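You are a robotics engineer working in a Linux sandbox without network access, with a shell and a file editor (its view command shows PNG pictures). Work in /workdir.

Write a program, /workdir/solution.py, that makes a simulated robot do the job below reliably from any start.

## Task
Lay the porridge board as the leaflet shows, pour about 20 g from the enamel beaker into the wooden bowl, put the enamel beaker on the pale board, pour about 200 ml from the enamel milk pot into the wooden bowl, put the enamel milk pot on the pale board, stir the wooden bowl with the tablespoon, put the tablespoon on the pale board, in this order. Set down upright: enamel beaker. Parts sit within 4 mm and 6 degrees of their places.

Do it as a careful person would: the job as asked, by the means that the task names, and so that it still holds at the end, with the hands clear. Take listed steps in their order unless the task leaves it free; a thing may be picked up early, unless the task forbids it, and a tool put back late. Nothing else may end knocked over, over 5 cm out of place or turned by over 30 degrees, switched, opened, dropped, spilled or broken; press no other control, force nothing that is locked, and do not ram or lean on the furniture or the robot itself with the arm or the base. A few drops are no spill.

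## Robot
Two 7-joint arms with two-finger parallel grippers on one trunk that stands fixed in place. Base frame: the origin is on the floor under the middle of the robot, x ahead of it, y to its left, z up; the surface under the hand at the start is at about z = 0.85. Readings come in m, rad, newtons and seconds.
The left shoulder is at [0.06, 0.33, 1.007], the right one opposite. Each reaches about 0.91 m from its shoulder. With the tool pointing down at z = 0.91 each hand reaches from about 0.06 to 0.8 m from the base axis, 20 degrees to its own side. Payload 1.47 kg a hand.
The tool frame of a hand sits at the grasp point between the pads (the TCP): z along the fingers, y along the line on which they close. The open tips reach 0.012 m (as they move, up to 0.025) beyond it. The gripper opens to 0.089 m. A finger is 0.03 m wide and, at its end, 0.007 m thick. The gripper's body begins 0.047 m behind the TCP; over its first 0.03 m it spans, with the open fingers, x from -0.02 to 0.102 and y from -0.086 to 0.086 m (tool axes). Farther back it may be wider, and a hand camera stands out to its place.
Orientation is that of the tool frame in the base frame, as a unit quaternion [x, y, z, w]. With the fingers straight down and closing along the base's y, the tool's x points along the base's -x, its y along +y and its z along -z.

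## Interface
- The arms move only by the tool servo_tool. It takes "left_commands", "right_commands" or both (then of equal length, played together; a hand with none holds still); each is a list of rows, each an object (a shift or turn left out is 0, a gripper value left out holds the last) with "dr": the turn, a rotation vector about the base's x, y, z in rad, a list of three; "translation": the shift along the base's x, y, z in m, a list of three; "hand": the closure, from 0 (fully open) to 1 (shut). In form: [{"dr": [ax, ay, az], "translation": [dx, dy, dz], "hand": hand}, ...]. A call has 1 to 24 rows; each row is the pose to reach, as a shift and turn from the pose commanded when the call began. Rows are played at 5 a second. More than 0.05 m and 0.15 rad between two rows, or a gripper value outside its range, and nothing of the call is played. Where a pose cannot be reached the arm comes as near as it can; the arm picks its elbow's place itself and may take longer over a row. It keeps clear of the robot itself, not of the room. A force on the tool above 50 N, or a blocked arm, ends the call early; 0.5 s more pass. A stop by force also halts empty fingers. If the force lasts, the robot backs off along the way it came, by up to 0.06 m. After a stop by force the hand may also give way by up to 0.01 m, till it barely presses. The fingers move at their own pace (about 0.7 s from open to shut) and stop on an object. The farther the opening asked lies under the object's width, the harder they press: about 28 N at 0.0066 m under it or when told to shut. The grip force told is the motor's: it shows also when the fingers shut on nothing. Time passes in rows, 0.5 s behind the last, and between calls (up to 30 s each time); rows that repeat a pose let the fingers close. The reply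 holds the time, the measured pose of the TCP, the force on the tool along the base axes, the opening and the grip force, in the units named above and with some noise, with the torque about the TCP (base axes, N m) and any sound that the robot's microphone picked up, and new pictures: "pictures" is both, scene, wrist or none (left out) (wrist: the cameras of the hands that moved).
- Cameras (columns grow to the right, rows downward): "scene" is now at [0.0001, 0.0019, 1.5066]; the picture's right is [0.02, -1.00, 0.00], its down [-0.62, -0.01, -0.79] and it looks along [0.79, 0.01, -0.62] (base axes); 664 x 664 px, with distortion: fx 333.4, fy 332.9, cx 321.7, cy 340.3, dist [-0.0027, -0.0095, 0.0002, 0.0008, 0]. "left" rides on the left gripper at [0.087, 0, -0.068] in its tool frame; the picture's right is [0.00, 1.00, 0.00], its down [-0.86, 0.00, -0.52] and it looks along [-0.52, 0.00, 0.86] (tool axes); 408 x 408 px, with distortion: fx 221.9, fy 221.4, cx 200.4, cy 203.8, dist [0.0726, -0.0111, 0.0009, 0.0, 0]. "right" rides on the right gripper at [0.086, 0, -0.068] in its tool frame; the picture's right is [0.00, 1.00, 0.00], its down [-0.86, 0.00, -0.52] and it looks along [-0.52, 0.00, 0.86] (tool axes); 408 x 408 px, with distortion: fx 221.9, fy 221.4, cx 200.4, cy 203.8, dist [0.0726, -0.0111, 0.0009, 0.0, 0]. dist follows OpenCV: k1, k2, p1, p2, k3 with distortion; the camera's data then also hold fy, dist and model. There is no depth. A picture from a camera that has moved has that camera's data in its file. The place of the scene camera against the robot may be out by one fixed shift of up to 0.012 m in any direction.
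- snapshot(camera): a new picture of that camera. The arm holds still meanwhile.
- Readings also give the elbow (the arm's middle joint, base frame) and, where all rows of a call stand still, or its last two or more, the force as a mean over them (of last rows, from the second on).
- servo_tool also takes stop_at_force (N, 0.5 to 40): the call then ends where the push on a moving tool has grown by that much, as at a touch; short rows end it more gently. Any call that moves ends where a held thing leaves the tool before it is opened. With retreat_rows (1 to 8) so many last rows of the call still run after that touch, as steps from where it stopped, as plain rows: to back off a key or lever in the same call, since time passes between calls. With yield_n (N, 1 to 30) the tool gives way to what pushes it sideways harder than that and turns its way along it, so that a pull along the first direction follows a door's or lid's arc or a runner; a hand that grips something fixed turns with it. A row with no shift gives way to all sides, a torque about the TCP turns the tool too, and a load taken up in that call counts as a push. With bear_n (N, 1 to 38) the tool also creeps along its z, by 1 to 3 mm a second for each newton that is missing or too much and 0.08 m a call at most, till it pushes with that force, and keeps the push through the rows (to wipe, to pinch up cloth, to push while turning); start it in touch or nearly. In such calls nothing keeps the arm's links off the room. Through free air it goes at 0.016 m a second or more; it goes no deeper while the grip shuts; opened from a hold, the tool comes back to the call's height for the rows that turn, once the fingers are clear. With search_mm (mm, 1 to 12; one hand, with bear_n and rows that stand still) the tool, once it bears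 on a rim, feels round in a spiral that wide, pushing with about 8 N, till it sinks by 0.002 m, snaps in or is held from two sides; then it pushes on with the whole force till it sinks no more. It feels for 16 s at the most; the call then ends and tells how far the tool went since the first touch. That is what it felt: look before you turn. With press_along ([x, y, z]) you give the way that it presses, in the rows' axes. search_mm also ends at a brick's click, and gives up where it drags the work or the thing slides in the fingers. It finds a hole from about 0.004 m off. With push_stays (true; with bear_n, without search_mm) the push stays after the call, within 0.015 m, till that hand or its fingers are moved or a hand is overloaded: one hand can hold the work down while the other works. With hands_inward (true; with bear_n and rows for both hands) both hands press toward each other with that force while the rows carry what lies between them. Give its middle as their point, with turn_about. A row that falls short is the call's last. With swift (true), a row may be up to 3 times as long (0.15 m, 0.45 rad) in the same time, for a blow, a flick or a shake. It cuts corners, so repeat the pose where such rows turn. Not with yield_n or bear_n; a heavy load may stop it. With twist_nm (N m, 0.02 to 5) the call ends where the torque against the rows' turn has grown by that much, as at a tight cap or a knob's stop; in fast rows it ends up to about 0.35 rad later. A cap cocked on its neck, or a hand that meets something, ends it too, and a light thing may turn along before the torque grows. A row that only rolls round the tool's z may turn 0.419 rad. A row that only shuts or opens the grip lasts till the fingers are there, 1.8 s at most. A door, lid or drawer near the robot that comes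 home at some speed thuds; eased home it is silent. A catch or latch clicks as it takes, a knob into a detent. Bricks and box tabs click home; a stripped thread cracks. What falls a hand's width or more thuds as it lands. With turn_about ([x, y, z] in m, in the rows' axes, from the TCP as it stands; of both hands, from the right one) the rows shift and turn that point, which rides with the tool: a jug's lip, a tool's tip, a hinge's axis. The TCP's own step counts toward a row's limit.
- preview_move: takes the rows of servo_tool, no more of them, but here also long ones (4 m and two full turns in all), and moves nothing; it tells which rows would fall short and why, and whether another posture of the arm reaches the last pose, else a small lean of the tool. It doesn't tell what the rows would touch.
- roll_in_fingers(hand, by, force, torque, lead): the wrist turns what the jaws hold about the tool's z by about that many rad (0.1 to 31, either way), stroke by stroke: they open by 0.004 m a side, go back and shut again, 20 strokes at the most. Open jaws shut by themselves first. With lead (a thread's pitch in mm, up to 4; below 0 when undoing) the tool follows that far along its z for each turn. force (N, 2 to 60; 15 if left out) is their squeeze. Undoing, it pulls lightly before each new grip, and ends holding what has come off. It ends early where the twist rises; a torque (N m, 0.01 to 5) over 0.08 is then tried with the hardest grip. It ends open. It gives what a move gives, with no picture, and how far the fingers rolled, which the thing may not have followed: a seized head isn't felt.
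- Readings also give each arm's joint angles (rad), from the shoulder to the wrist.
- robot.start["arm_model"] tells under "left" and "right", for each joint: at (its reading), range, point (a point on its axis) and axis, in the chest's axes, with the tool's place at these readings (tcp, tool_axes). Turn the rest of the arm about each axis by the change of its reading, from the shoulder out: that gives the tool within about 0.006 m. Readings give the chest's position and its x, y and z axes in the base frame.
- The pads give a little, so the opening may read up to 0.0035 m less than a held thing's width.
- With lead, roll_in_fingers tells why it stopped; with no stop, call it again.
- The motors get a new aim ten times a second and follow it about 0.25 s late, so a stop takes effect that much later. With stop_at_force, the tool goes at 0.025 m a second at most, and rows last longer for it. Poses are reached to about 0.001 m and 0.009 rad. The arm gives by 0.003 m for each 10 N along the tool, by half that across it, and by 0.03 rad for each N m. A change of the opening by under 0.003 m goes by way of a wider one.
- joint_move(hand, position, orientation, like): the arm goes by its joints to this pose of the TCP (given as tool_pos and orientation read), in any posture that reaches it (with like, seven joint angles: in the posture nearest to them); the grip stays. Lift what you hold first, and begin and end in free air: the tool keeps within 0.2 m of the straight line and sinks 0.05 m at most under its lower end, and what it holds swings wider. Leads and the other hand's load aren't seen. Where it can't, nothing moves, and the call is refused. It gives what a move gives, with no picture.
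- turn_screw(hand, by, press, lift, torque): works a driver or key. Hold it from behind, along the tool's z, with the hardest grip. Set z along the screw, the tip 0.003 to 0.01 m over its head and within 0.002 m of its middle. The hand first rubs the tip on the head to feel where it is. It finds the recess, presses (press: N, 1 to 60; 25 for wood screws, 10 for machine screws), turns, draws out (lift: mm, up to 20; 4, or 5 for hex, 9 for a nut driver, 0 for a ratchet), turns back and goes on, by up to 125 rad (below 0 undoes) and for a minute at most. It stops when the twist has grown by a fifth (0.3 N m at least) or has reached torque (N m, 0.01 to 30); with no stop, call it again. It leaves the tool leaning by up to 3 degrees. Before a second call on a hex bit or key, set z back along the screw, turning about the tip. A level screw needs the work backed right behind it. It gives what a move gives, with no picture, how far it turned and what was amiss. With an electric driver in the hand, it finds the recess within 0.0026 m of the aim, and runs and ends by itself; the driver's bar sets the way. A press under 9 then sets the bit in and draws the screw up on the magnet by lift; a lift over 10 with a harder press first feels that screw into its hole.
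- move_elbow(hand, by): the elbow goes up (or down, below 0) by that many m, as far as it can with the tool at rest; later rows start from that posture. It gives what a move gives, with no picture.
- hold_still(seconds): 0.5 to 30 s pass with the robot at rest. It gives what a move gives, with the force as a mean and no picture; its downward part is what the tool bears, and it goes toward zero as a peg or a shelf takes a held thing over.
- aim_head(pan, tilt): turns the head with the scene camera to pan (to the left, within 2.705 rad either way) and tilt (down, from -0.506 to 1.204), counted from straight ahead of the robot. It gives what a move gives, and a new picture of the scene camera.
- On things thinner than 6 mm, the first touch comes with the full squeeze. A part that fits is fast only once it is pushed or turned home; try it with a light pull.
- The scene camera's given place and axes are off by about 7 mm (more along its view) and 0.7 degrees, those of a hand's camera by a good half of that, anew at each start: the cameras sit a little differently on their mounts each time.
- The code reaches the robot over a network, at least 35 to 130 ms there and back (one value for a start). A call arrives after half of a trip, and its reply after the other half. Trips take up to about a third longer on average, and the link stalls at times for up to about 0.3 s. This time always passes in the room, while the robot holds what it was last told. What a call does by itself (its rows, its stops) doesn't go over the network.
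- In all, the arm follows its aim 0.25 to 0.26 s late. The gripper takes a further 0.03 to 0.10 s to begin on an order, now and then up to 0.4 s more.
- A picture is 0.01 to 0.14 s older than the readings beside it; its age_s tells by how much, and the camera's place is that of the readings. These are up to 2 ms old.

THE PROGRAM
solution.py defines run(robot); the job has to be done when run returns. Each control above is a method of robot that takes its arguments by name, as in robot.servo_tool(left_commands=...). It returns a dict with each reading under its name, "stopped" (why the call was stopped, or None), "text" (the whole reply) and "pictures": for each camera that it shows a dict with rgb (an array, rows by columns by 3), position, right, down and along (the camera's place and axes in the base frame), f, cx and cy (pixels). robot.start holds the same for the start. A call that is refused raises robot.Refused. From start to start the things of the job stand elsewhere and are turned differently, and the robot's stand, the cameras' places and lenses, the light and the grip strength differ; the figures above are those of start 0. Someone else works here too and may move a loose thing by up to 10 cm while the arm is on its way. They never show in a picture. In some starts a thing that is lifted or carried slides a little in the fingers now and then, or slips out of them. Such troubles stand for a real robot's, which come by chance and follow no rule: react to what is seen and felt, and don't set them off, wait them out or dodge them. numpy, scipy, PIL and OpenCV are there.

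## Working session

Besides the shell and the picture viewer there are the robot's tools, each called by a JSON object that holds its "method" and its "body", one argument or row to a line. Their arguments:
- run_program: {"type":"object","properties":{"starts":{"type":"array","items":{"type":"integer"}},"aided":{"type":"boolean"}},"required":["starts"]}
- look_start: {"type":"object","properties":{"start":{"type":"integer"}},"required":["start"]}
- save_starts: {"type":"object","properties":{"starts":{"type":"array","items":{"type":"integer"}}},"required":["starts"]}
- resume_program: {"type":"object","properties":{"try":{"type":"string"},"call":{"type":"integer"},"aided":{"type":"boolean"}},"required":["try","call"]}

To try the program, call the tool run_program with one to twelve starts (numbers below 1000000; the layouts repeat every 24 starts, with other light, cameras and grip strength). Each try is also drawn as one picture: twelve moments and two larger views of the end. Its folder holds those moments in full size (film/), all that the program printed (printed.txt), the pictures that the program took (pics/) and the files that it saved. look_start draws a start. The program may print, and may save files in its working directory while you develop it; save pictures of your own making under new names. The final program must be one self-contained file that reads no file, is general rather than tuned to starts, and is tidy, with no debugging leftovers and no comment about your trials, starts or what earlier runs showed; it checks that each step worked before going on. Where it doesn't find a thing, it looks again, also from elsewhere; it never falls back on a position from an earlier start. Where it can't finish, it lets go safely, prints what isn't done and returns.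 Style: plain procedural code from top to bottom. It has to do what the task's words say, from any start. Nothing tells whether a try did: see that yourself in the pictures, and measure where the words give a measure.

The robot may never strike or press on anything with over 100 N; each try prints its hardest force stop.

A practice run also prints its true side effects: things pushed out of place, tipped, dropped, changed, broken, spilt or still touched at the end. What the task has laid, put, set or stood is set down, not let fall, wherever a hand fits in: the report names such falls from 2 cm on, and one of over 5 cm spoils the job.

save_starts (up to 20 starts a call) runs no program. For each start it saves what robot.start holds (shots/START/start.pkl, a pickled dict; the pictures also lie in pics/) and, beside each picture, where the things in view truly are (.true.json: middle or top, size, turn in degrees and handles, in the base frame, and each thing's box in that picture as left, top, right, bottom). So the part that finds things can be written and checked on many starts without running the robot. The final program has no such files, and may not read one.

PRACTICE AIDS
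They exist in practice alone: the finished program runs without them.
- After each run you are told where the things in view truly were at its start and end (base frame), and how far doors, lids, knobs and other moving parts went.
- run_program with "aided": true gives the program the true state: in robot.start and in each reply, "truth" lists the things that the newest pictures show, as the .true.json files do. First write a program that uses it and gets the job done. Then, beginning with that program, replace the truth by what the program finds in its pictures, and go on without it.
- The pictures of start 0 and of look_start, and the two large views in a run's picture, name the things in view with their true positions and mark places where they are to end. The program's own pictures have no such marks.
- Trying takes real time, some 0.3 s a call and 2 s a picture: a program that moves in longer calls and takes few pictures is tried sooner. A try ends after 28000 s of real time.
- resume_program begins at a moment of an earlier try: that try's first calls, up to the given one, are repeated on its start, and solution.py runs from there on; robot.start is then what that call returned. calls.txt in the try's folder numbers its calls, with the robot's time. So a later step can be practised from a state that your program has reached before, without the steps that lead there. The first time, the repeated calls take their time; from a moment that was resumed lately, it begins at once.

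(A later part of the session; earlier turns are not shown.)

```bash
cd /workdir; cat dev/p3_plan.py dev/p4_see.py
```

```text
# ---------------------------------------------------------------- room to move


def block(pose, low, high):
    """A box between two corners in the frame of pose, as its inverse middle pose and half sizes."""
    low, high = np.array(low), np.array(high)
    return np.linalg.inv(pose @ shift((low + high) / 2)), (high - low) / 2


def note_surroundings():
    """Keep clear of the tray, the stores, the leaflet, the hot plate and the trivet round the pale board."""
    origin = shift(*things[PALE][:2, 3], TABLE)
    state["surroundings"] = [
        block(origin, (-0.24, 0.18, 0), (0.3, 0.6, 0.065)),
        block(origin, (0.17, -0.2, 0), (0.6, 0.8, 0.6)),
        block(origin @ shift(0.03, 0, 0) @ turn(0, 0.25, 0), (0, -0.61, 0), (0.3, -0.17, 0.3)),
        block(origin, (0.09, -1.1, 0), (0.5, -0.6, 0.1)),
        block(origin, (-0.23, -1.1, 0), (-0.01, -0.67, 0.022)),
    ]


def beyond(excess):
    """Distance from a box, given by how much each coordinate exceeds its half size."""
    return np.linalg.norm(np.maximum(excess, 0), axis=-1) + np.minimum(excess.max(-1), 0)


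def gap_to_block(points, inverse, half):
    return beyond(np.abs(points @ inverse[:3, :3].T + inverse[:3, 3]) - half)


def gap_to_thing(points, name):
    pose = things[name]
    if name in SLAB:
        length, width, height, _ = SLAB[name]
        return gap_to_block(points, *block(pose, (-length / 2, -width / 2, 0), (length / 2, width / 2, height)))
    if name == SPOON:
        return gap_to_block(points, *block(pose, (-0.1, -0.018, 0), (0.1, 0.018, 0.018)))
    local = (points - pose[:3, 3]) @ pose[:3, :3]
    section = np.stack([np.hypot(local[..., 0], local[..., 1]), local[..., 2]], -1)
    wall = np.array(WALL[name])
    if name == BOWL:
        gaps = []
        for a, b in zip(np.r_[[[0, 0]], wall[:-1]], wall):
            along = np.clip((section - a) @ (b - a) / ((b - a) @ (b - a)), 0, 1)
            gaps.append(np.linalg.norm(section - a - along[..., None] * (b - a), axis=-1))
        return np.min(gaps, 0) - 0.002
    radius, height = wall.max(0)
    gap = beyond(np.abs(section - (0, height / 2)) - (radius, height / 2))
    if name == POT:
        gap = np.minimum(gap, gap_to_block(points, *block(pose, (0.05, -0.005, 0.035), (0.095, 0.005, 0.095))))
    return gap


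def gap_to_tall(points, without):
    gaps = [np.ones(points.shape[:-1])] + [gap_to_block(points, *box) for box in state["surroundings"]]
    gaps += [gap_to_thing(points, name) for name in things if name != without and name not in SLAB]
    return np.min(gaps, 0)


def gap_to_flat(points):
    return np.min([points[..., 2] - TABLE] + [gap_to_thing(points, name) for name in SLAB if name in things], 0)


def tip_reach(width):
    """How far the finger tips stand beyond the TCP at this opening."""
    return np.sqrt(0.055 ** 2 - (width / 2 - 0.009) ** 2) - 0.03


def gripper_balls(width):
    """Balls (x, y, z, radius) in the tool frame that cover the fingers, the body and the camera."""
    finger = [(0.0115, 0.0035, 0.0035, 0.0035), (0.01, 0.005, 0.018, 0.005), (0.008, 0.008, 0.034, 0.008),
              (0.003, 0.016, 0.048, 0.014), (0.003, 0.026, 0.061, 0.017)]
    balls = [(front * x, side * (width / 2 + y), tip_reach(width) - back, radius)
             for x, y, back, radius in finger for side in (-1, 1) for front in (-1, 1)]
    for side in (-1, 1):
        balls += [(0, side * 0.045, -0.08, 0.024), (0, side * 0.018, -0.068, 0.022), (0, side * 0.02, -0.115, 0.044)]
    balls += [(0, 0, -0.16, 0.048), (0, 0, -0.21, 0.05), (0, 0, -0.26, 0.055)]
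    return np.array(balls + [(0.085, 0, -0.066, 0.026), (0.066, 0, -0.105, 0.018)])


def skin(name):
    """Points on a thing's surface, in its own frame."""
    if name == SPOON:
        return np.array([(x, y, 0.008) for x, y in ((-0.1, 0), (-0.05, 0), (0, 0), (0.065, 0.02), (0.065, -0.02), (0.1, 0))])
    radii, heights = np.transpose(WALL[name])
    levels = np.linspace(0, heights[-1], 3)
    points = [ring(np.interp(z, heights, radii), z, 8 if name in JARS else 14) for z in levels]
    if name == POT:
        points.append([(0.075, 0, 0.04), (0.095, 0, 0.065), (0.075, 0, 0.092)])
    return np.concatenate(points)


def clearance(poses, width, name, grips, held):
    """Room round the gripper and its load (grips: its pose in the tool, at the poses marked held) at each pose."""
    balls = gripper_balls(width)
    points = moved(poses, balls[:, :3])
    room = (gap_to_tall(points, name) - balls[:, 3]).min(2)
    floor = (gap_to_flat(points) - balls[:, 3] * np.where(balls[:, 3] > 0.02, 1.15, 1)).min((1, 2))
    if held.any():
        load = moved(poses[:, held] @ grips[:, None], skin(name))
        room[:, held] = np.minimum(room[:, held], gap_to_tall(load, name).min(2) + 0.004)
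    return np.where(floor[:, None] < -0.0005, -1.0, room)


def crowding(room):
    """Cost of the tight spots along each way."""
    lack = np.maximum(0.025 - room, 0)
    return 70 * lack.max(1) + 150 * lack.mean(1)


def stretch(hand, poses):
    """Least distance from the shoulder to the wrist that each pose calls for."""
    model = state["arms"][hand]
    shoulder = moved(state["chest"], [model["point"][0]])[0]
    local = ((shoulder - poses[..., :3, 3])[..., None, :] @ poses[..., :3, :3])[..., 0, :]
    return np.hypot(np.hypot(local[..., 0], local[..., 1]) - 0.076, local[..., 2] + 0.247)


def choose(hand, ways, costs, width, name=None, grips=None, held=(), travel=(), least=0.004):
    """Index and cost of the best of the ways that the arm can follow with room to spare, or None.

    held lists the waypoints that are approached with the thing in the fingers, travel those that are
    approached with more room to spare.
    """
    joints = read(hand, "joint angles")
    ways, costs = np.asarray(ways), np.array(costs, float)
    grips = np.broadcast_to(np.eye(4) if grips is None else grips, (len(ways), 4, 4))
    reach = stretch(hand, ways).max(1)
    costs += 30 * np.maximum(reach - 0.6, 0)
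    order = np.argsort(costs)
    order = order[reach[order] < 0.641]
    low, high = np.transpose(state["arms"][hand]["range"])
    begin = chain(hand, joints[None])[0]
    for first in range(0, min(len(order), 4000), 800):
        group = order[first:first + 800]
        room = clearance(ways[group], width, name, grips[group], np.isin(np.arange(ways.shape[1]), held))
        ranked = np.argsort(costs[group] + crowding(room))
        group = group[ranked[room[ranked].min(1) > least]]
        for batch in np.array_split(group, 1 + len(group) // 100)[:3]:
            if not len(batch):
                continue
            poses, legs = between(np.concatenate([np.tile(begin, (len(batch), 1, 1, 1)), ways[batch]], 1), 0.03, 0.15)
            trail, misses, places = follow(hand, joints, poses)
            room = clearance(poses, width, name, grips[batch], np.isin(legs, held)) - 0.012 * np.isin(legs, travel)
            forearm = np.stack([places[:, :, 3] * part + places[:, :, 5] * (1 - part) for part in (0, 0.33, 0.67, 1)], 2)
            arm_room = np.minimum(gap_to_tall(forearm, None), forearm[..., 2] - TABLE).min((1, 2)) - 0.065
            margin = np.minimum(trail - low, high - trail).min((1, 2))
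            motion = np.linalg.norm(np.diff(trail, axis=1), axis=2)
            total = (costs[batch] + crowding(room) + 3 * np.maximum(0.4 - margin, 0)
                     + 0.1 * motion.sum(1) + 3 * np.maximum(motion.max(1, initial=0) - 0.3, 0)
                     + 8 * np.maximum(0.12 - arm_room, 0))
            good = (misses.max(1) < 0.0015) & (room.min(1) > least) & (arm_room > 0.02) & (margin > 0.07)
            if good.any():
                best = np.argmin(np.where(good, total, np.inf))
                debug("chose", hand, name, "cost %.2f room %.3f arm %.3f margin %.2f jerk %.2f reach %.3f of %d" % (
                    total[best], room[best].min(), arm_room[best], margin[best], motion[best].max(initial=0), reach[batch[best]], good.sum()))
                return batch[best], total[best]
    debug("no way", hand, name, len(ways), len(order))
    return None


def rest(hand):
    """Raise the hand, draw it back, and put the arm into its resting posture."""
    if np.abs(read(hand, "joint angles") - RESTING).max() < 0.15:
        return
    goal, pose = chain(hand, RESTING[None])[0][0], tool(hand)
    if pose[0, 3] > 0.45 or pose[2, 3] < 1.08:
        ways, costs = [], []
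        level = pointing(bearing(hand, pose[:3, 3]), 0.5)
        for rise in (0.1, 0.03):
            for x, aside, part in np.reshape(np.meshgrid((0.42, 0.5), (0.0, 0.3, 0.7), (0.0, 0.4, 1.0)), (3, -1)).T:
                back = turn(part * turn_between(pose, level)) @ pose
                back[:3, 3] = (min(pose[0, 3], x), (1 - aside) * pose[1, 3] + aside * goal[1, 3], max(pose[2, 3], 1.1))
                ways.append([shift(np.clip(1.05 - pose[2, 3], 0, rise) * UP) @ pose, back])
                costs.append(5 * x + 0.5 * part - 3 * rise)
        best = choose(hand, ways, costs, float(read(hand, "width")), least=-0.005)
        move(hand, ways[best[0]] if best else [shift(max(1.1 - pose[2, 3], 0) * UP) @ pose])
    call("joint_move", hand=hand, position=goal[:3, 3].tolist(),
         orientation=Rotation.from_matrix(goal[:3, :3]).as_quat().tolist(), like=RESTING.tolist())


# ---------------------------------------------------------------- how things look

# Range of log(red / green), log(green / blue) and log brightness of each colour, counted from the table's.
COLOURS = {
    "brown": ((0.23, 0.12, -1.4), (0.36, 0.28, -0.45)),
    "pale": ((0.055, 0.13, -0.7), (0.13, 0.22, 0.5)),
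    "orange": ((0.33, 0.3, -2.5), (0.95, 0.95, -0.2)),
    "red": ((0.6, -0.35, -2.0), (2.5, 0.05, 0.1)),
    "ochre": ((0.24, 0.42, -0.85), (0.36, 0.62, 0.3)),
    "filling": ((0.2, 0.06, -2.2), (0.8, 0.45, -0.55)),
    "cream": ((0.03, 0.05, -1.0), (0.2, 0.15, 1.0)),
    "white": ((-0.02, -0.02, -0.45), (0.05, 0.07, 1.0)),
    "black": ((-0.2, -0.2, -4.0), (0.25, 0.15, -1.0)),
}
SOFT = np.array([0.04, 0.04, 0.2])
LAYERS = [*COLOURS, "light", "least light", "warmth", "least warmth", "busy"]
DIRECTIONS = 6
CAMERA_DOUBT = (0.008, 0.008, 0.012, 0.015, 0.015, 0.015)
# Borders that run round a thing: radius, height, whether on its top (else on its wall), and whether it gets
# lighter (1) or darker (-1) outward or upward there, or either (0).
JAR_SEAMS = ((0.0225, 0.052, True, 0), (0.0226, 0.0432, False, 1), (0.024, 0.0325, False, -1), (0.024, 0.013, False, 1))
SEAMS = {
    BEAKER: ((0.0283, 0.0845, True, 1), (0.0255, 0.084, True, -1)),
    POT: ((0.055, 0.0985, True, 1),),
    RASPBERRY: JAR_SEAMS,
    HAZELNUT: JAR_SEAMS,
}
# The spoon's handle from its end to its neck, as (x, half width, height).
HANDLE = ((-0.099, 0.002, 0.004), (-0.094, 0.008, 0.004), (-0.082, 0.01, 0.004), (-0.05, 0.0068, 0.009),
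          (-0.02, 0.004, 0.015), (0.01, 0.003, 0.0185), (0.028, 0.003, 0.015))


def slab_ring(name, z):
    length, width, _, radius = SLAB[name]
    points = ring(radius, z, 32) @ turn(0, 0, np.pi / 32)[:3, :3]
    return points + np.sign(points) * (length / 2 - radius, width / 2 - radius, 0)


def shapes_of(name):
    """Convex shapes whose silhouettes show as edges; the main one first."""
    if name == BOARD:
        discs = [ring(0.017, 0.0005, 24) + RECESS[jar] for jar in JARS]
        return [np.r_[slab_ring(name, 0), slab_ring(name, SLAB[name][2])], *discs]
    if name == PALE:
        return [slab_ring(name, SLAB[name][2])]
    if name == SPOON:
        handle = [(x, side * y, z) for x, y, z in HANDLE for side in (-1, 1)]
        return [ring(1, 1, 24) * (0.034, 0.02, 0.014) + (0.065, 0, 0), np.array(handle)]
    return [np.concatenate([ring(*level) for level in WALL[name]])]


def patch(colour, weight, tops=(), sides=()):
    """Points of one colour and their normals: level points, and rings (radius, height) on a wall."""
    walls = [ring(radius, z, 16) for radius, z in sides]
    normals = [np.tile(UP * np.sign(top[0, 2] - 1e-4), (len(top), 1)) for top in tops] + [ring(1, 0, 16)] * len(walls)
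    return colour, weight, np.concatenate([*tops, *walls]), np.concatenate(normals)


def patches_of(name):
    """The thing's coloured patches; the one that sets it off from its surroundings first."""
    if name in SLAB:
        length, width, height, _ = SLAB[name]
        border = np.array([(x * (length / 2 - 0.01), y * (width / 2 - 0.01), height) for x in np.linspace(-1, 1, 9)
                           for y in np.linspace(-1, 1, 5) if max(abs(x), abs(y)) == 1])
        if name == PALE:
            return [patch("pale", 1.5, [border, border * (0.5, 0.4, 1)])]
        discs = [patch(colour, 0.5, [ring(0.009, 0, 6) + RECESS[jar]]) for jar, colour in zip(JARS, ("red", "ochre"))]
        return [patch("brown", 1.5, [border]), *discs]
    if name == BOWL:
        return [patch("orange", 2, [ring(0.067, 0.06, 20), ring(0.04, 0.06, 8)], [(0.07, 0.04)])]
    if name == POT:
        return [patch("black", 1.5, [ring(0.05, 0.094, 20)]), patch("red", 0.5, sides=[(0.051, 0.03), (0.051, 0.07)])]
    if name == BEAKER:
        return [patch("white", 0.5, sides=[(0.024, 0.03), (0.026, 0.065)])]
    if name in JARS:
        return [patch("red" if name == RASPBERRY else "ochre", 1.5, [ring(0.017, 0.052, 10), ring(0.008, 0.052, 3)],
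                      [(0.0225, 0.047)]),
                patch("cream", 1, sides=[(0.024, 0.0175), (0.024, 0.028)]),
                patch("red" if name == RASPBERRY else "filling", 0.5, [ring(0.014, 0, 6)], [(0.024, 0.007)])]
    return []


def streaks_of(name):
    """Lines with less light or warmth than what lies on both sides: their points, and the steps to the sides."""
    if name == BEAKER:
        return [("warmth", 2, ring(0.0265, 0.0845, 20), ring(0.005, 0, 20))]
    if name == SPOON:
        x, half, z = np.transpose(HANDLE)
        along = np.linspace(-0.09, 0.02, 12)
        spine, across = np.c_[along, 0 * along, np.interp(along, x, z)], np.outer(np.interp(along, x, half) + 0.01, (0, 1, 0))
        hollow = ring(1, 1, 10) * (0.024, 0.012, 0.012) + (0.065, 0, 0)
        return [("light", 0.7, spine, across), ("light", 0.7, hollow, np.tile((0, 0.04, 0), (10, 1)))]
    return []


SHAPES = {name: shapes_of(name) for name in NAMES}
PATCHES = {name: patches_of(name) for name in NAMES}
STREAKS = {name: streaks_of(name) for name in NAMES}


# ---------------------------------------------------------------- pictures


def take_picture(camera):
    raw = state["robot"].snapshot(camera=camera)["pictures"][camera]
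    return develop(raw, camera)


def develop(raw, camera):
    """The picture undistorted, with its camera's data, where the arms were, and how well each pixel matches
    each colour and each direction of edge."""
    matrix = np.array([[raw["f"], 0, raw["cx"]], [0, raw.get("fy", raw["f"]), raw["cy"]], [0, 0, 1]])
    size = raw["rgb"].shape[1::-1]
    lookup = cv2.initUndistortRectifyMap(matrix, np.array(raw.get("dist", np.zeros(5))), None, matrix, size, cv2.CV_32FC1)
    rgb = cv2.GaussianBlur(cv2.remap(raw["rgb"].astype(np.float32), *lookup, cv2.INTER_CUBIC), (0, 0), 0.7)
    inside = cv2.erode(cv2.remap(np.ones(size[::-1], np.uint8), *lookup, cv2.INTER_NEAREST), np.ones((7, 7)),
                       borderValue=0)
    pose = shift(raw["position"])
    pose[:3, :3] = Rotation.from_matrix(np.c_[raw["right"], raw["down"], raw["along"]]).as_matrix()

    logs = np.log(np.maximum(rgb, 0) + 8)
    tones = cv2.transform(logs, np.array([[1, -1, 0], [0, 1, -1], [1 / 3, 1 / 3, 1 / 3]]))
    samples = tones[::4, ::4].reshape(-1, 3)
    samples = samples[samples[:, 2] >= min(np.log(60), np.median(samples[:, 2]))]
    grey = np.zeros(3)
    for spread in (0.12, 0.08, 0.05, 0.05):
        weights = np.exp(-0.5 * ((samples[:, :2] - grey[:2]) ** 2).sum(1) / spread ** 2) + 1e-9
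        grey = weights @ samples / weights.sum()
    tones = ((tones - grey) / SOFT).astype(np.float32)
    layers = []
    for low, high in COLOURS.values():
        excess = tones - np.clip(tones, np.float32(low / SOFT), np.float32(high / SOFT))
        layers.append(np.exp(-0.5 * cv2.transform(excess * excess, np.ones((1, 3)))))
    across, down = cv2.Sobel(logs, -1, 1, 0, scale=1 / 8), cv2.Sobel(logs, -1, 0, 1, scale=1 / 8)
    xx, xy, yy = (cv2.transform(a * b, np.ones((1, 3)) / 3) for a, b in ((across, across), (across, down), (down, down)))
    for layer in ((logs[..., 0] - 2) / 3.6, (logs[..., 0] - logs[..., 2] + 0.4) / 0.9):
        layers += [layer, cv2.erode(layer, np.ones((3, 3)))]
    layers.append(np.sqrt(xx + yy) / 0.05 - 0.3)
    for angle in np.arange(DIRECTIONS) * np.pi / DIRECTIONS:
        c, s = float(np.cos(2 * angle)), float(np.sin(2 * angle))
        strength = np.sqrt(np.maximum((xx - yy) * c + 2 * xy * s - 0.3 * (xx + yy), 0))
        layers.append(cv2.GaussianBlur(cv2.dilate(np.minimum(strength / 0.05, 1), np.ones((2, 2))), (0, 0), 0.8))
    return {"camera": camera, "pose": pose, "matrix": matrix, "rgb": rgb, "inside": inside,
            "layers": np.array([np.uint8(255 * np.clip(layer, 0, 1)) for layer in layers]),
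            "arms": [part for hand in HANDS for part in arm_parts(hand, hand != camera)]}


def nudge(change):
    return shift(change[:3]) @ turn(change[3:])


def eye(picture, error=None):
    """Pose of the picture's camera, with its mounting error put right."""
    return picture["pose"] @ nudge(state["errors"][picture["camera"]] if error is None else error)


def lens(picture, error=None):
    return picture["matrix"] @ np.linalg.inv(eye(picture, error))[:3]


def pixels(view, points):
    seen = points @ view[:, :3].T + view[:, 3]
    return seen[..., :2] / np.maximum(seen[..., 2:], 0.01)


def outline(view, shape, gap, most=400):
    """Points on a convex shape's silhouette, evenly spaced in the picture, and their outward normals there."""
    flat = pixels(view, shape)
    first = cv2.convexHull(flat.astype(np.float32), returnPoints=False).ravel()
    second = np.append(first[1:], first[0])
    sides = flat[second] - flat[first]
    lengths = np.hypot(*sides.T) + 1e-9
    ends = np.cumsum(lengths)
    way = np.linspace(0, ends[-1], int(np.clip(ends[-1] / gap, 4, most)), endpoint=False)
    side = np.searchsorted(ends, way, "right")
    rest = ((ends[side] - way) / lengths[side])[:, None]
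    return shape[first[side]] * rest + shape[second[side]] * (1 - rest), (sides / lengths[:, None])[side, ::-1] * (1, -1)


def seams(view, name, count):
    """For each seam, its points that face the camera, their normals in the picture, and its change of light."""
    place, found = np.linalg.solve(view[:, :3], -view[:, 3]), []
    for radius, z, on_top, change in SEAMS.get(name, ()):
        points, outward = ring(radius, z, count), ring(1, 0, count)
        facing, across = (UP, outward) if on_top else (outward, UP)
        shown = ((place - points) * facing).sum(1) > 0.2 * np.linalg.norm(place - points, axis=1)
        spots = pixels(view, points)
        normals = (pixels(view, points + 1e-4 * np.cross(UP, outward)) - spots)[:, ::-1] * (1, -1)
        normals *= np.sign(((pixels(view, points + 1e-4 * across) - spots) * normals).sum(1, keepdims=True))
        if shown.sum() >= 3:
            found.append((points[shown], (normals / (np.linalg.norm(normals, axis=1, keepdims=True) + 1e-9))[shown], change))
    return found


def paint_out(mask, view, points):
    if (points @ view[2, :3] + view[2, 3]).max() > 0.03:
        hull = cv2.convexHull(np.int32(np.clip(pixels(view, points), -4000, 4000)))
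        cv2.fillConvexPoly(mask, hull, 0)
        cv2.polylines(mask, [hull], True, 0, 5)


def open_view(picture, name, pose=None):
    """Mask of the pixels in which neither an arm nor another thing hides the named thing at this pose."""
    mask, view, place = picture["inside"].copy(), lens(picture), eye(picture)[:3, 3]
    for part in picture["arms"]:
        paint_out(mask, view, part)
    for each, its_pose in things.items():
        if each != name and each not in SLAB:
            shapes = [moved(its_pose, shape) for shape in SHAPES[each]]
            nearer = pose is None or name in SLAB or (
                np.linalg.norm(shapes[0].mean(0) - place) < np.linalg.norm(middle(name, pose) - place))
            for shape in shapes if nearer else ():
                paint_out(mask, view, shape)
        elif name == SPOON and each in SLAB:
            edge = moved(its_pose, slab_ring(each, 0.004))
            for side in zip(edge, np.roll(edge, 1, 0)):
                paint_out(mask, view, np.r_[side, np.add(side, 0.012 * UP)])
    return mask


def arm_parts(hand, whole):
    """Convex parts of an arm as it stands: those that its own camera sees, or all of them."""
    def section(x, near, far, z):
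        return [(front * x, y, z) for front in (-1, 1) for y in (near, far)]

    tip, half = tip_reach(read(hand, "width")), read(hand, "width") / 2
    pad = section(0.015, half, half + 0.007, tip) + section(0.016, half, half + 0.015, tip - 0.04)
    link = section(0.018, half, half + 0.033, tip - 0.04) + section(0.019, 0.005, 0.07, -0.075)
    parts = [np.array(part) * (1, side, 1) for part in (pad, link) for side in (-1, 1)]
    parts.append(section(0.046, -0.07, 0.07, -0.083) + section(0.04, -0.07, 0.07, -0.095))
    if not whole:
        return [moved(tool(hand), part) for part in parts]
    parts.append(np.r_[ring(0.06, -0.08, 8), ring(0.065, -0.3, 8)])
    parts.append(np.r_[ring(0.03, -0.045, 6), ring(0.03, -0.11, 6)] + (0.08, 0, 0))
    joints = chain(hand, read(hand, "joint angles")[None])[1][0]
    ball = np.r_[ring(0.055, -0.055, 6), ring(0.08, 0, 6), ring(0.055, 0.055, 6)]
    return [moved(tool(hand), part) for part in parts] + [np.r_[ball + joints[k], ball + joints[k + 2]] for k in (1, 3)]


def middle(name, pose):
    return pose[:3, 3] + pose[:3, 2] * (WALL[name][-1][1] / 2 if name in WALL else 0.008)


def gather(image, spots):
    """Flat indices of an image's pixels; pixels beyond it go to its border."""
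    spots = np.clip(np.rint(spots).astype(int), 0, np.array(image.shape[:-3:-1]) - 1)
    return spots[..., 1] * image.shape[-1] + spots[..., 0]


def likeness(name, pose, picture, mask, slides=np.zeros((1, 3))):
    """How much the picture looks like the thing at pose, slid by each of slides, and the share of it in view."""
    view, centre = lens(picture), middle(name, pose)
    place = (eye(picture)[:3, 3] - pose[:3, 3]) @ pose[:3, :3]
    offsets = (pixels(view, centre + slides) - pixels(view, centre))[:, None]
    view = view @ pose

    def sample(layer, spots):
        index = gather(mask, spots + offsets)
        layer = LAYERS.index(layer) if isinstance(layer, str) else layer
        return picture["layers"].ravel()[index + layer * mask.size] / np.float32(255), mask.ravel()[index]

    signs = []
    traces = [(*outline(view, shape, 3, 28), 0) for shape in SHAPES[name]] + seams(view, name, 20)
    margin = max(3.0, (0.008 if name in WALL else 0.014) * picture["matrix"][0, 0] / np.linalg.norm(place))
    for number, (points, normals, change) in enumerate(traces):
        spots = pixels(view, points)
        direction = np.rint(np.arctan2(normals[:, 1], normals[:, 0]) / np.pi * DIRECTIONS).astype(int) % DIRECTIONS
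        match, free = sample(len(LAYERS) + direction, spots)
        if change and name in JARS:
            match = np.clip(25 * change * (sample("light", spots + 1.3 * normals)[0] - sample("light", spots - 1.3 * normals)[0]), 0, 1)
        signs.append((match, free, 1.0 if number == 0 or name == SPOON else 0.3))
        if name == SPOON or (number == 0 and name != BEAKER):
            match, free = sample("busy" if name == SPOON else PATCHES[name][0][0], spots + margin * normals)
            signs.append((1 - match, free, 1.0))
    for colour, weight, points, facing in PATCHES[name]:
        shown = ((place - points) * facing).sum(1) > 0.2 * np.linalg.norm(place - points, axis=1)
        if shown.sum() >= 3:
            signs.append((*sample(colour, pixels(view, points[shown])), weight))
    for layer, weight, points, across in STREAKS[name]:
        spots = pixels(view, points)
        steps = pixels(view, points + across) - spots
        steps *= np.maximum(1, 2.5 / (np.linalg.norm(steps, axis=1, keepdims=True) + 1e-6))
        sides = np.minimum(sample(layer, spots + steps)[0], sample(layer, spots - steps)[0])
        least, free = sample("least " + layer, spots)
        signs.append((np.clip((sides - least) * 40 - 0.35, 0, 1), free, weight))
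    debug_signs(signs)
    weights = sum(weight for _, _, weight in signs)
    total = sum(weight * np.log(0.04 + 0.96 * np.where(free, match, 0.4).mean(1)) for match, free, weight in signs)
    return np.exp(total / weights), sum(weight * free.mean(1) for _, free, weight in signs) / weights


def edges_near(picture, mask, spots, normals, changes, reach):
    """The strongest edge of the right kind across each spot, whether there is one, and whether the spot is in view."""
    steps = np.arange(-int(2 * reach) - 2, int(2 * reach) + 3) / 2
    profile = 0
    for aside in (-1.2, 0, 1.2):
        line = np.float32((spots + aside * normals[:, ::-1] * (-1, 1))[:, None] + normals[:, None] * steps[:, None])
        profile = profile + cv2.remap(picture["rgb"], line[..., 0], line[..., 1], cv2.INTER_CUBIC) / 3
    rise, steps = profile[:, 2:] - profile[:, :-2], steps[1:-1]
    slope = np.linalg.norm(rise, axis=2) * (rise.sum(2) * changes[:, None] >= 0)
    free = mask.ravel()[gather(mask, spots[:, None] + normals[:, None] * steps[1:-1, None])] > 0
    peaks = (slope[:, 1:-1] >= slope[:, :-2]) & (slope[:, 1:-1] >= slope[:, 2:]) & (slope[:, 1:-1] > 4) & free
    best = np.argmax(peaks * slope[:, 1:-1] * np.exp(-0.5 * (steps[1:-1] / reach) ** 2), 1) + 1
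    before, top, after = (slope[np.arange(len(best)), best + k] for k in (-1, 0, 1))
    distance = steps[best] + 0.25 * (before - after) / np.minimum(before - 2 * top + after, -1e-6)
    shown = free[:, free.shape[1] // 2]
    return spots + normals * distance[:, None], shown & peaks.any(1), shown


def fit(poses, pictures, freedom, reaches=(0.004, 0.003, 0.002), cameras=(), pivots=()):
    """Poses (a dict by name) that lay the things' outlines on the pictures' edges; mends the named cameras too.

    freedom gives how far each pose may plausibly change along and about the axes of its pivot (the thing's
    middle unless given), and reaches how far each round looks for edges. Also returns the share of the
    outlines in view that lies on an edge.
    """
    names = list(poses)
    scale = np.concatenate([freedom[name] for name in names] + [CAMERA_DOUBT] * len(cameras))
    values = np.concatenate([np.zeros(6 * len(names))] + [state["errors"][camera] for camera in cameras])
    pivots = {name: shift(middle(name, np.eye(4))) for name in names} | dict(pivots)

    def placed(name, change):
        return poses[name] @ pivots[name] @ nudge(change) @ np.linalg.inv(pivots[name])

    def view_of(picture, name, own):
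        return lens(picture, own[6:] if len(own) > 6 else None) @ placed(name, own[:6])

    sights = []
    for picture in pictures:
        for number, name in enumerate(names):
            blocks = [number] + [len(names) + k for k, camera in enumerate(cameras) if camera == picture["camera"]]
            sights.append((picture, name, open_view(picture, name, poses[name]), (6 * np.c_[blocks] + range(6)).ravel()))
    for reach in reaches:
        gaps, slopes, in_view = [np.zeros(0)], [np.zeros((0, len(values)))], 0
        for picture, name, mask, columns in sights:
            view = view_of(picture, name, values[columns])
            depth = view[2] @ np.append(middle(name, np.eye(4)), 1)
            if depth < 0.03:
                continue
            traces = [(*outline(view, shape, 4, 400 if name in SLAB else 80), 0) for shape in SHAPES[name]] + seams(view, name, 48)
            points, normals = (np.concatenate([trace[k] for trace in traces]) for k in (0, 1))
            changes = np.concatenate([np.full(len(trace[0]), trace[2]) for trace in traces])
            spots, zoom = pixels(view, points), picture["matrix"][0, 0] / depth
            found, good, free = edges_near(picture, mask, spots, normals, changes, np.clip(reach * zoom, 1.5, 10 if cameras else 25))
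            in_view += free.sum()
            across = normals[good] / np.hypot(0.9, 0.0006 * zoom)
            slope = np.zeros((good.sum(), len(values)))
            for column, change in zip(columns, np.diag(1e-3 * scale[columns])):
                changed = pixels(view_of(picture, name, values[columns] + change), points[good])
                slope[:, column] = 1e3 * ((changed - spots[good]) * across).sum(1)
            gaps.append(((spots - found)[good] * across).sum(1))
            slopes.append(slope)
        gaps, slopes, step = np.concatenate(gaps), np.concatenate(slopes), np.zeros(len(values))
        for _ in range(12):
            weighted = slopes.T / (1 + ((gaps + slopes @ step) / max(0.4, 100 * reach)) ** 2)
            step = -np.linalg.solve(weighted @ slopes + np.eye(len(values)), weighted @ gaps + values / scale)
        values = values + step * scale
    state["errors"].update(zip(cameras, values.reshape(-1, 6)[len(names):]))
    agreed = (np.abs(gaps + slopes @ step) < 0.8).sum() / max(in_view, 25)
    return {name: placed(name, change) for name, change in zip(names, values.reshape(-1, 6))}, agreed
```

```bash
cd /workdir; cat dev/p5_find.py dev/p6_look.py
```

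```text
# ---------------------------------------------------------------- finding things


def support(name, points):
    """Height of the surface on which the thing would stand at each of the points."""
    heights = np.full(len(points), TABLE)
    for slab in SLAB:
        if slab in things and name not in SLAB:
            local = moved(np.linalg.inv(things[slab]), points)[:, :2]
            heights[(np.abs(local) < np.array(SLAB[slab][:2]) / 2).all(1)] = TABLE + SLAB[slab][2]
            if slab == BOARD and name in RECESS:
                heights[np.linalg.norm(local - RECESS[name][:2], axis=1) < 0.008] = TABLE + RECESS[name][2]
    return heights


def stances(name):
    """The ways in which a thing may lie on a surface, with its middle over the origin."""
    if name in (BOARD, PALE, SPOON):
        return [turn(0, 0, yaw) for yaw in degrees(range(0, 180 if name == PALE else 360, 10))]
    lying = shift(0, 0, 0.024) @ turn(0, np.pi / 2, 0) @ shift(0, 0, -0.026)
    return [np.eye(4)] + [turn(0, 0, yaw) @ lying for yaw in degrees(range(0, 360, 30)) if name in JARS]


def freedom(name):
    """How far a first guess at a resting thing's pose may be out, along and about its own axes."""
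    if name in JARS:
        return 0.01, 0.01, 0.006, 0.15, 0.15, 1e-6
    return 0.02, 0.02, 1e-6, 1e-6, 1e-6, 1e-6 if name in WALL else 0.1


def hunt(name, picture, mask, area):
    """The few poses within an area (two corners) at which the picture looks most like the thing."""
    step = 0.012 if name in SLAB else 0.006 if name in (BOWL, POT) else 0.004
    (x0, y0), (x1, y1) = area
    grid = np.mgrid[x0:x1:step, y0:y1:step, 0:1].reshape(3, -1).T
    grid[:, 2] = support(name, grid)
    view, distance = lens(picture), np.linalg.norm(grid - eye(picture)[:3, 3], axis=1).min()
    centres = grid + middle(name, np.eye(4))
    spots, size = pixels(view, centres), mask.shape[0]
    hopeful = (centres @ view[2, :3] + view[2, 3] > 0.04) & (np.abs(spots - size / 2) < 0.55 * size).all(1)
    radius = WALL[name][-1][0] + 0.006 if name in WALL else 0.08 if name in SLAB else 0.015
    width = int(min(2 * radius * picture["matrix"][0, 0] / distance, 120)) + 1
    telling = picture["layers"][LAYERS.index("busy" if STREAKS[name] else PATCHES[name][0][0])]
    hopeful &= cv2.dilate(telling * mask, np.ones((width, width))).ravel()[gather(mask, spots)] > 120
    for box in state["surroundings"]:
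        hopeful &= gap_to_block(centres, *box) > 0.005
    grid = grid[hopeful]
    tiles = np.floor(grid[:, :2] / np.clip(0.17 * distance, 0.024, 0.12)) @ (1000, 1)
    found = []
    for tile in np.unique(tiles):
        places = grid[tiles == tile]
        centre = places.mean(0)
        for stance in stances(name):
            scores, shares = likeness(name, shift(centre) @ stance, picture, mask, places - centre)
            best = np.argmax(scores * (shares > 0.35))
            found.append((scores[best] * (shares[best] > 0.35), shift(places[best]) @ stance))
    poses = []
    for _, pose in sorted(found, key=lambda entry: -entry[0])[:60]:
        if all(apart(pose, kept) > 0.025 or np.linalg.norm(turn_between(pose, kept)) > 1 for kept in poses):
            poses.append(pose)
    return poses[:3]


def rating(name, pose, pictures, masks, slides=np.zeros((1, 3))):
    """Likeness over all pictures that show the place, for each slide."""
    total, weight = 0.0, 0.0
    for picture, mask in zip(pictures, masks):
        if (lens(picture) @ np.append(middle(name, pose), 1))[2] > 0.03:
            scores, shares = likeness(name, pose, picture, mask, slides)
            total, weight = total + scores * shares ** 2, weight + shares ** 2
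    return (total + 0.3 * 0.02) / (weight + 0.02) * np.ones(len(slides))


def polish(name, pose, pictures, masks, free):
    """The pose near this one that the pictures are most like, and how like it they are."""
    axes = [axis for axis in (3, 4, 5) if free[axis] > 0.05]
    slides = np.mgrid[-2:3, -2:3, 0:1].reshape(3, -1).T * (0.005 if name in SLAB else 0.003)
    for scale in (1.0, 0.6, 0.3):
        pivot = shift(middle(name, np.eye(4)))
        angles = np.eye(6)[axes] * scale * (0.22 if name in JARS else 0.07)
        tries = [pose] + [pose @ pivot @ nudge(change) @ np.linalg.inv(pivot) for change in np.r_[angles, -angles]]
        scores = np.array([rating(name, each, pictures, masks, slides * scale) for each in tries])
        which, slide = np.unravel_index(np.argmax(scores), scores.shape)
        pose = shift(slides[slide] * scale) @ tries[which]
    return pose, scores.max()


def with_handle(pose, pictures):
    """The pot's pose, turned to where its red handle shows."""
    handle = np.array([(0.07, 0, 0.087), (0.078, 0, 0.085), (0.085, 0, 0.079), (0.09, 0, 0.066), (0.085, 0, 0.05)])
    yaws = degrees(range(0, 360, 3))
    points = moved(np.array([pose @ turn(0, 0, yaw) for yaw in yaws]), handle)
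    votes = np.zeros(len(yaws))
    for picture in pictures:
        mask, view = open_view(picture, POT, pose), lens(picture)
        paint_out(mask, view, moved(pose, SHAPES[POT][0]))
        index = gather(mask, pixels(view, points))
        red = picture["layers"][LAYERS.index("red")].ravel()[index] / 255
        votes += np.where(mask.ravel()[index], red, 0.35).mean(1)
    votes = sum(np.roll(votes, k) * (3 - abs(k)) for k in range(-2, 3))
    return pose @ turn(0, 0, yaws[np.argmax(votes)])


def upright(name, pose):
    """The pose set straight on the surface under it."""
    centre = middle(name, pose)
    return standing(*centre[:2], support(name, centre[None])[0], yaw_of(pose))


def sharpen(name, pose, pictures, masks):
    """A resting thing's pose fitted to the pictures' edges, and how like it the pictures are."""
    options = []
    if name not in JARS or tilt_of(pose) < 0.7:
        level = upright(name, pose)
        for _ in range(2):
            level = polish(name, upright(name, level), pictures, masks, freedom(BOWL if name in JARS else name))[0]
        level = fit({name: level}, pictures, {name: freedom(BOWL if name in JARS else name)})[0][name]
        options.append((with_handle(level, pictures) if name == POT else level, 1.0))
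    if name in JARS:
        pose = fit({name: polish(name, pose, pictures, masks, freedom(name))[0]}, pictures, {name: freedom(name)})[0][name]
        heights = support(name, moved(pose, ring(0.028, 0, 12)))
        leans = np.ptp(heights) > 0 and tilt_of(pose) < 0.5
        options.append((pose, 0.95 if leans or abs(tilt_of(pose) - np.pi / 2) < 0.3 else 0.75))
    return max(((pose, trust * rating(name, pose, pictures, masks)[0]) for pose, trust in options), key=lambda o: o[1])


def find(name, pictures, area=None, guess=None, scouts=None, least=LIKE_ENOUGH):
    """Pose of a thing that the pictures show, at a guessed pose or anywhere in an area; else None.

    The area is searched in the scouts, or else in all of the pictures.
    """
    masks = [open_view(picture, name) for picture in pictures]
    guesses = [] if guess is None else [guess]
    for picture in (scouts or pictures) if area else ():
        mask = open_view(picture, name)
        guesses += [polish(name, pose, [picture], [mask], freedom(name))[0] for pose in hunt(name, picture, mask, area)]
    guesses.sort(key=lambda pose: -rating(name, pose, pictures, masks)[0])
    best, best_score = None, least
    for pose in guesses[:3]:
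        pose, score = sharpen(name, pose, pictures, masks)
        debug("   rated", name, round(score, 2), middle(name, pose), round(np.degrees(yaw_of(pose))), round(np.degrees(tilt_of(pose))))
        if score > best_score:
            best, best_score = pose, score
    return best
# ---------------------------------------------------------------- looking round


def bearing(hand, point):
    """Direction from the hand's shoulder to a point."""
    return np.arctan2(point[1] - 0.33 * SIDE[hand], point[0] - 0.06)


def around(point, reach):
    return np.asarray(point[:2]) - reach, np.asarray(point[:2]) + reach


def look(hand, point, distance=0.25, yaw=None, lean=30):
    """Picture of a point from the hand's camera, as nearly from the asked side as the arm can manage."""
    yaw = bearing(hand, point) if yaw is None else yaw
    ways, costs = [], []
    for aside in (0, 20, -20, 40, -40, 70, -70):
        for more in (0, 10, -10, 20, 30):
            pose = pointing(yaw + np.radians(aside), np.radians(lean + more))
            pose[:3, 3] = point - pose[:3, :3] @ (CAMERA + distance * np.array([-0.36, 0, 0.93]))
            ways.append([pose])
            costs.append(abs(aside) / 30 + abs(more) / 20)
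    for _ in range(2):
        best = choose(hand, ways, costs, OPEN, least=0.008)
        if best and move(hand, ways[best[0]], width=OPEN):
            return take_picture(hand)
        rest(hand)
    return None


def sweep(hand):
    """Points from whose views the hand's camera covers its half of the worktop."""
    return [np.array([x, y * SIDE[hand], TABLE]) for x, y in ((0.66, 0.11), (0.66, 0.34), (0.46, 0.34))]


def search(name, hand=None):
    """Find a thing with the hands' cameras, where it was last and then all over; return the picture of it."""
    last = middle(name, things[name]) if name in things else None
    views = [(each, point, 0.33, None) for each in HANDS for point in sweep(each) + [np.array([0.4, 0.1 * SIDE[each], TABLE])]]
    if last is not None:
        hand = hand or ("left" if last[1] > -0.05 else "right")
        views.sort(key=lambda view: np.linalg.norm(view[1] - last))
        views = [(hand, last, 0.25, None), (hand, last, 0.33, bearing(hand, last) - 0.8 * SIDE[hand])] + views
    for hand, point, distance, yaw in views:
        rest(other(hand))
        picture = look(hand, point, distance, yaw)
        if picture is None:
            continue
        pose = find(name, [picture], guess=things[name], least=SURE[name]) if name in things else None
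        pose = find(name, [picture], around(point, 0.2)) if pose is None else pose
        if pose is not None:
            things[name] = pose
            return picture
    raise Trouble(f"the {name} is nowhere to be seen")


def find_boards():
    """Find both boards with the head's camera, turning the head if need be."""
    for pan, tilt in ((0.0, 0.8), (0.3, 0.6), (-0.3, 0.6), (0.0, 1.0)):
        call("aim_head", pan=pan, tilt=tilt)
        overview = take_picture("scene")
        poses = {name: find(name, [overview], WORKTOP) for name in SLAB}
        if all(pose is not None for pose in poses.values()):
            things.update(poses)
            return overview
    raise Trouble("the two boards are not to be seen")


def survey():
    """Learn how the cameras sit on their mounts, from many views of the boards, and where everything is."""
    for _ in range(3):
        for hand in HANDS:
            rest(hand)
        things.clear()
        state["surroundings"] = []
        overview = find_boards()
        note_surroundings()
        pictures = []
        for hand in HANDS:
            for yaw, lean, distance in ((-1.8, 40, 0.27), (-0.9, 25, 0.3), (0.0, 45, 0.33)):
                pictures.append(look(hand, things[BOARD][:3, 3], distance, yaw * SIDE[hand], lean))
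            pictures += [look(hand, point, 0.3) for point in sweep(hand)]
            rest(hand)
        pictures = [picture for picture in pictures if picture]
        if calibrate([overview] + pictures):
            break
    else:
        raise Trouble("the cameras do not agree on where the boards are")
    note_surroundings()
    for name in NAMES[2:]:
        pose = find(name, [overview] + pictures, WORKTOP, scouts=[overview], least=SURE[name])
        pose = find(name, pictures, WORKTOP) if pose is None else pose
        if pose is not None:
            things[name] = pose
    calibrate([overview] + pictures, (0.004, 0.003, 0.002))
    for name in NAMES:
        if name not in things:
            search(name)


def calibrate(pictures, reaches=(0.028, 0.02, 0.012, 0.006, 0.003, 0.003)):
    """Fit the cameras' mounts together with the boards; tell whether all pictures agree with the result."""
    boards = {name: things[name] for name in SLAB}
    things.update(fit(boards, pictures, {name: freedom(name) for name in SLAB}, reaches, (*HANDS, "scene"))[0])
    debug("calibrated", {k: np.round(v, 4) for k, v in state["errors"].items()})
    return not any(missing(BOARD, picture, 0.75) for picture in pictures)


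def missing(name, picture, least=0.45):
    """Whether the picture has a free view of the thing's place and does not show the thing there."""
    if (lens(picture) @ np.append(middle(name, things[name]), 1))[2] < 0.03:
        return False
    score, share = likeness(name, things[name], picture, open_view(picture, name, things[name]))
    debug("   there?", name, picture["camera"], "%.2f %.2f" % (score[0], share[0])) if score[0] < least + 0.15 and share[0] > 0.5 else None
    return share[0] > 0.6 and score[0] < least * (0.5 + 0.5 * share[0])


def keep_track():
    """Check in the head's picture that everything is where it was, and follow what has been moved."""
    overview = take_picture("scene")
    for name in NAMES:
        if name != state["held"] and missing(name, overview, 0.8 if name == BOARD else 0.6 if name in (PALE, BOWL, POT) else 0.45):
            pose = find(name, [overview], around(middle(name, things[name]), 0.13))
            debug("moved:", name, None if pose is None else middle(name, pose))
            things[name] = things[name] if pose is None else pose
            if state["held"] is None:
                rest(search(name)["camera"])
    return overview
```

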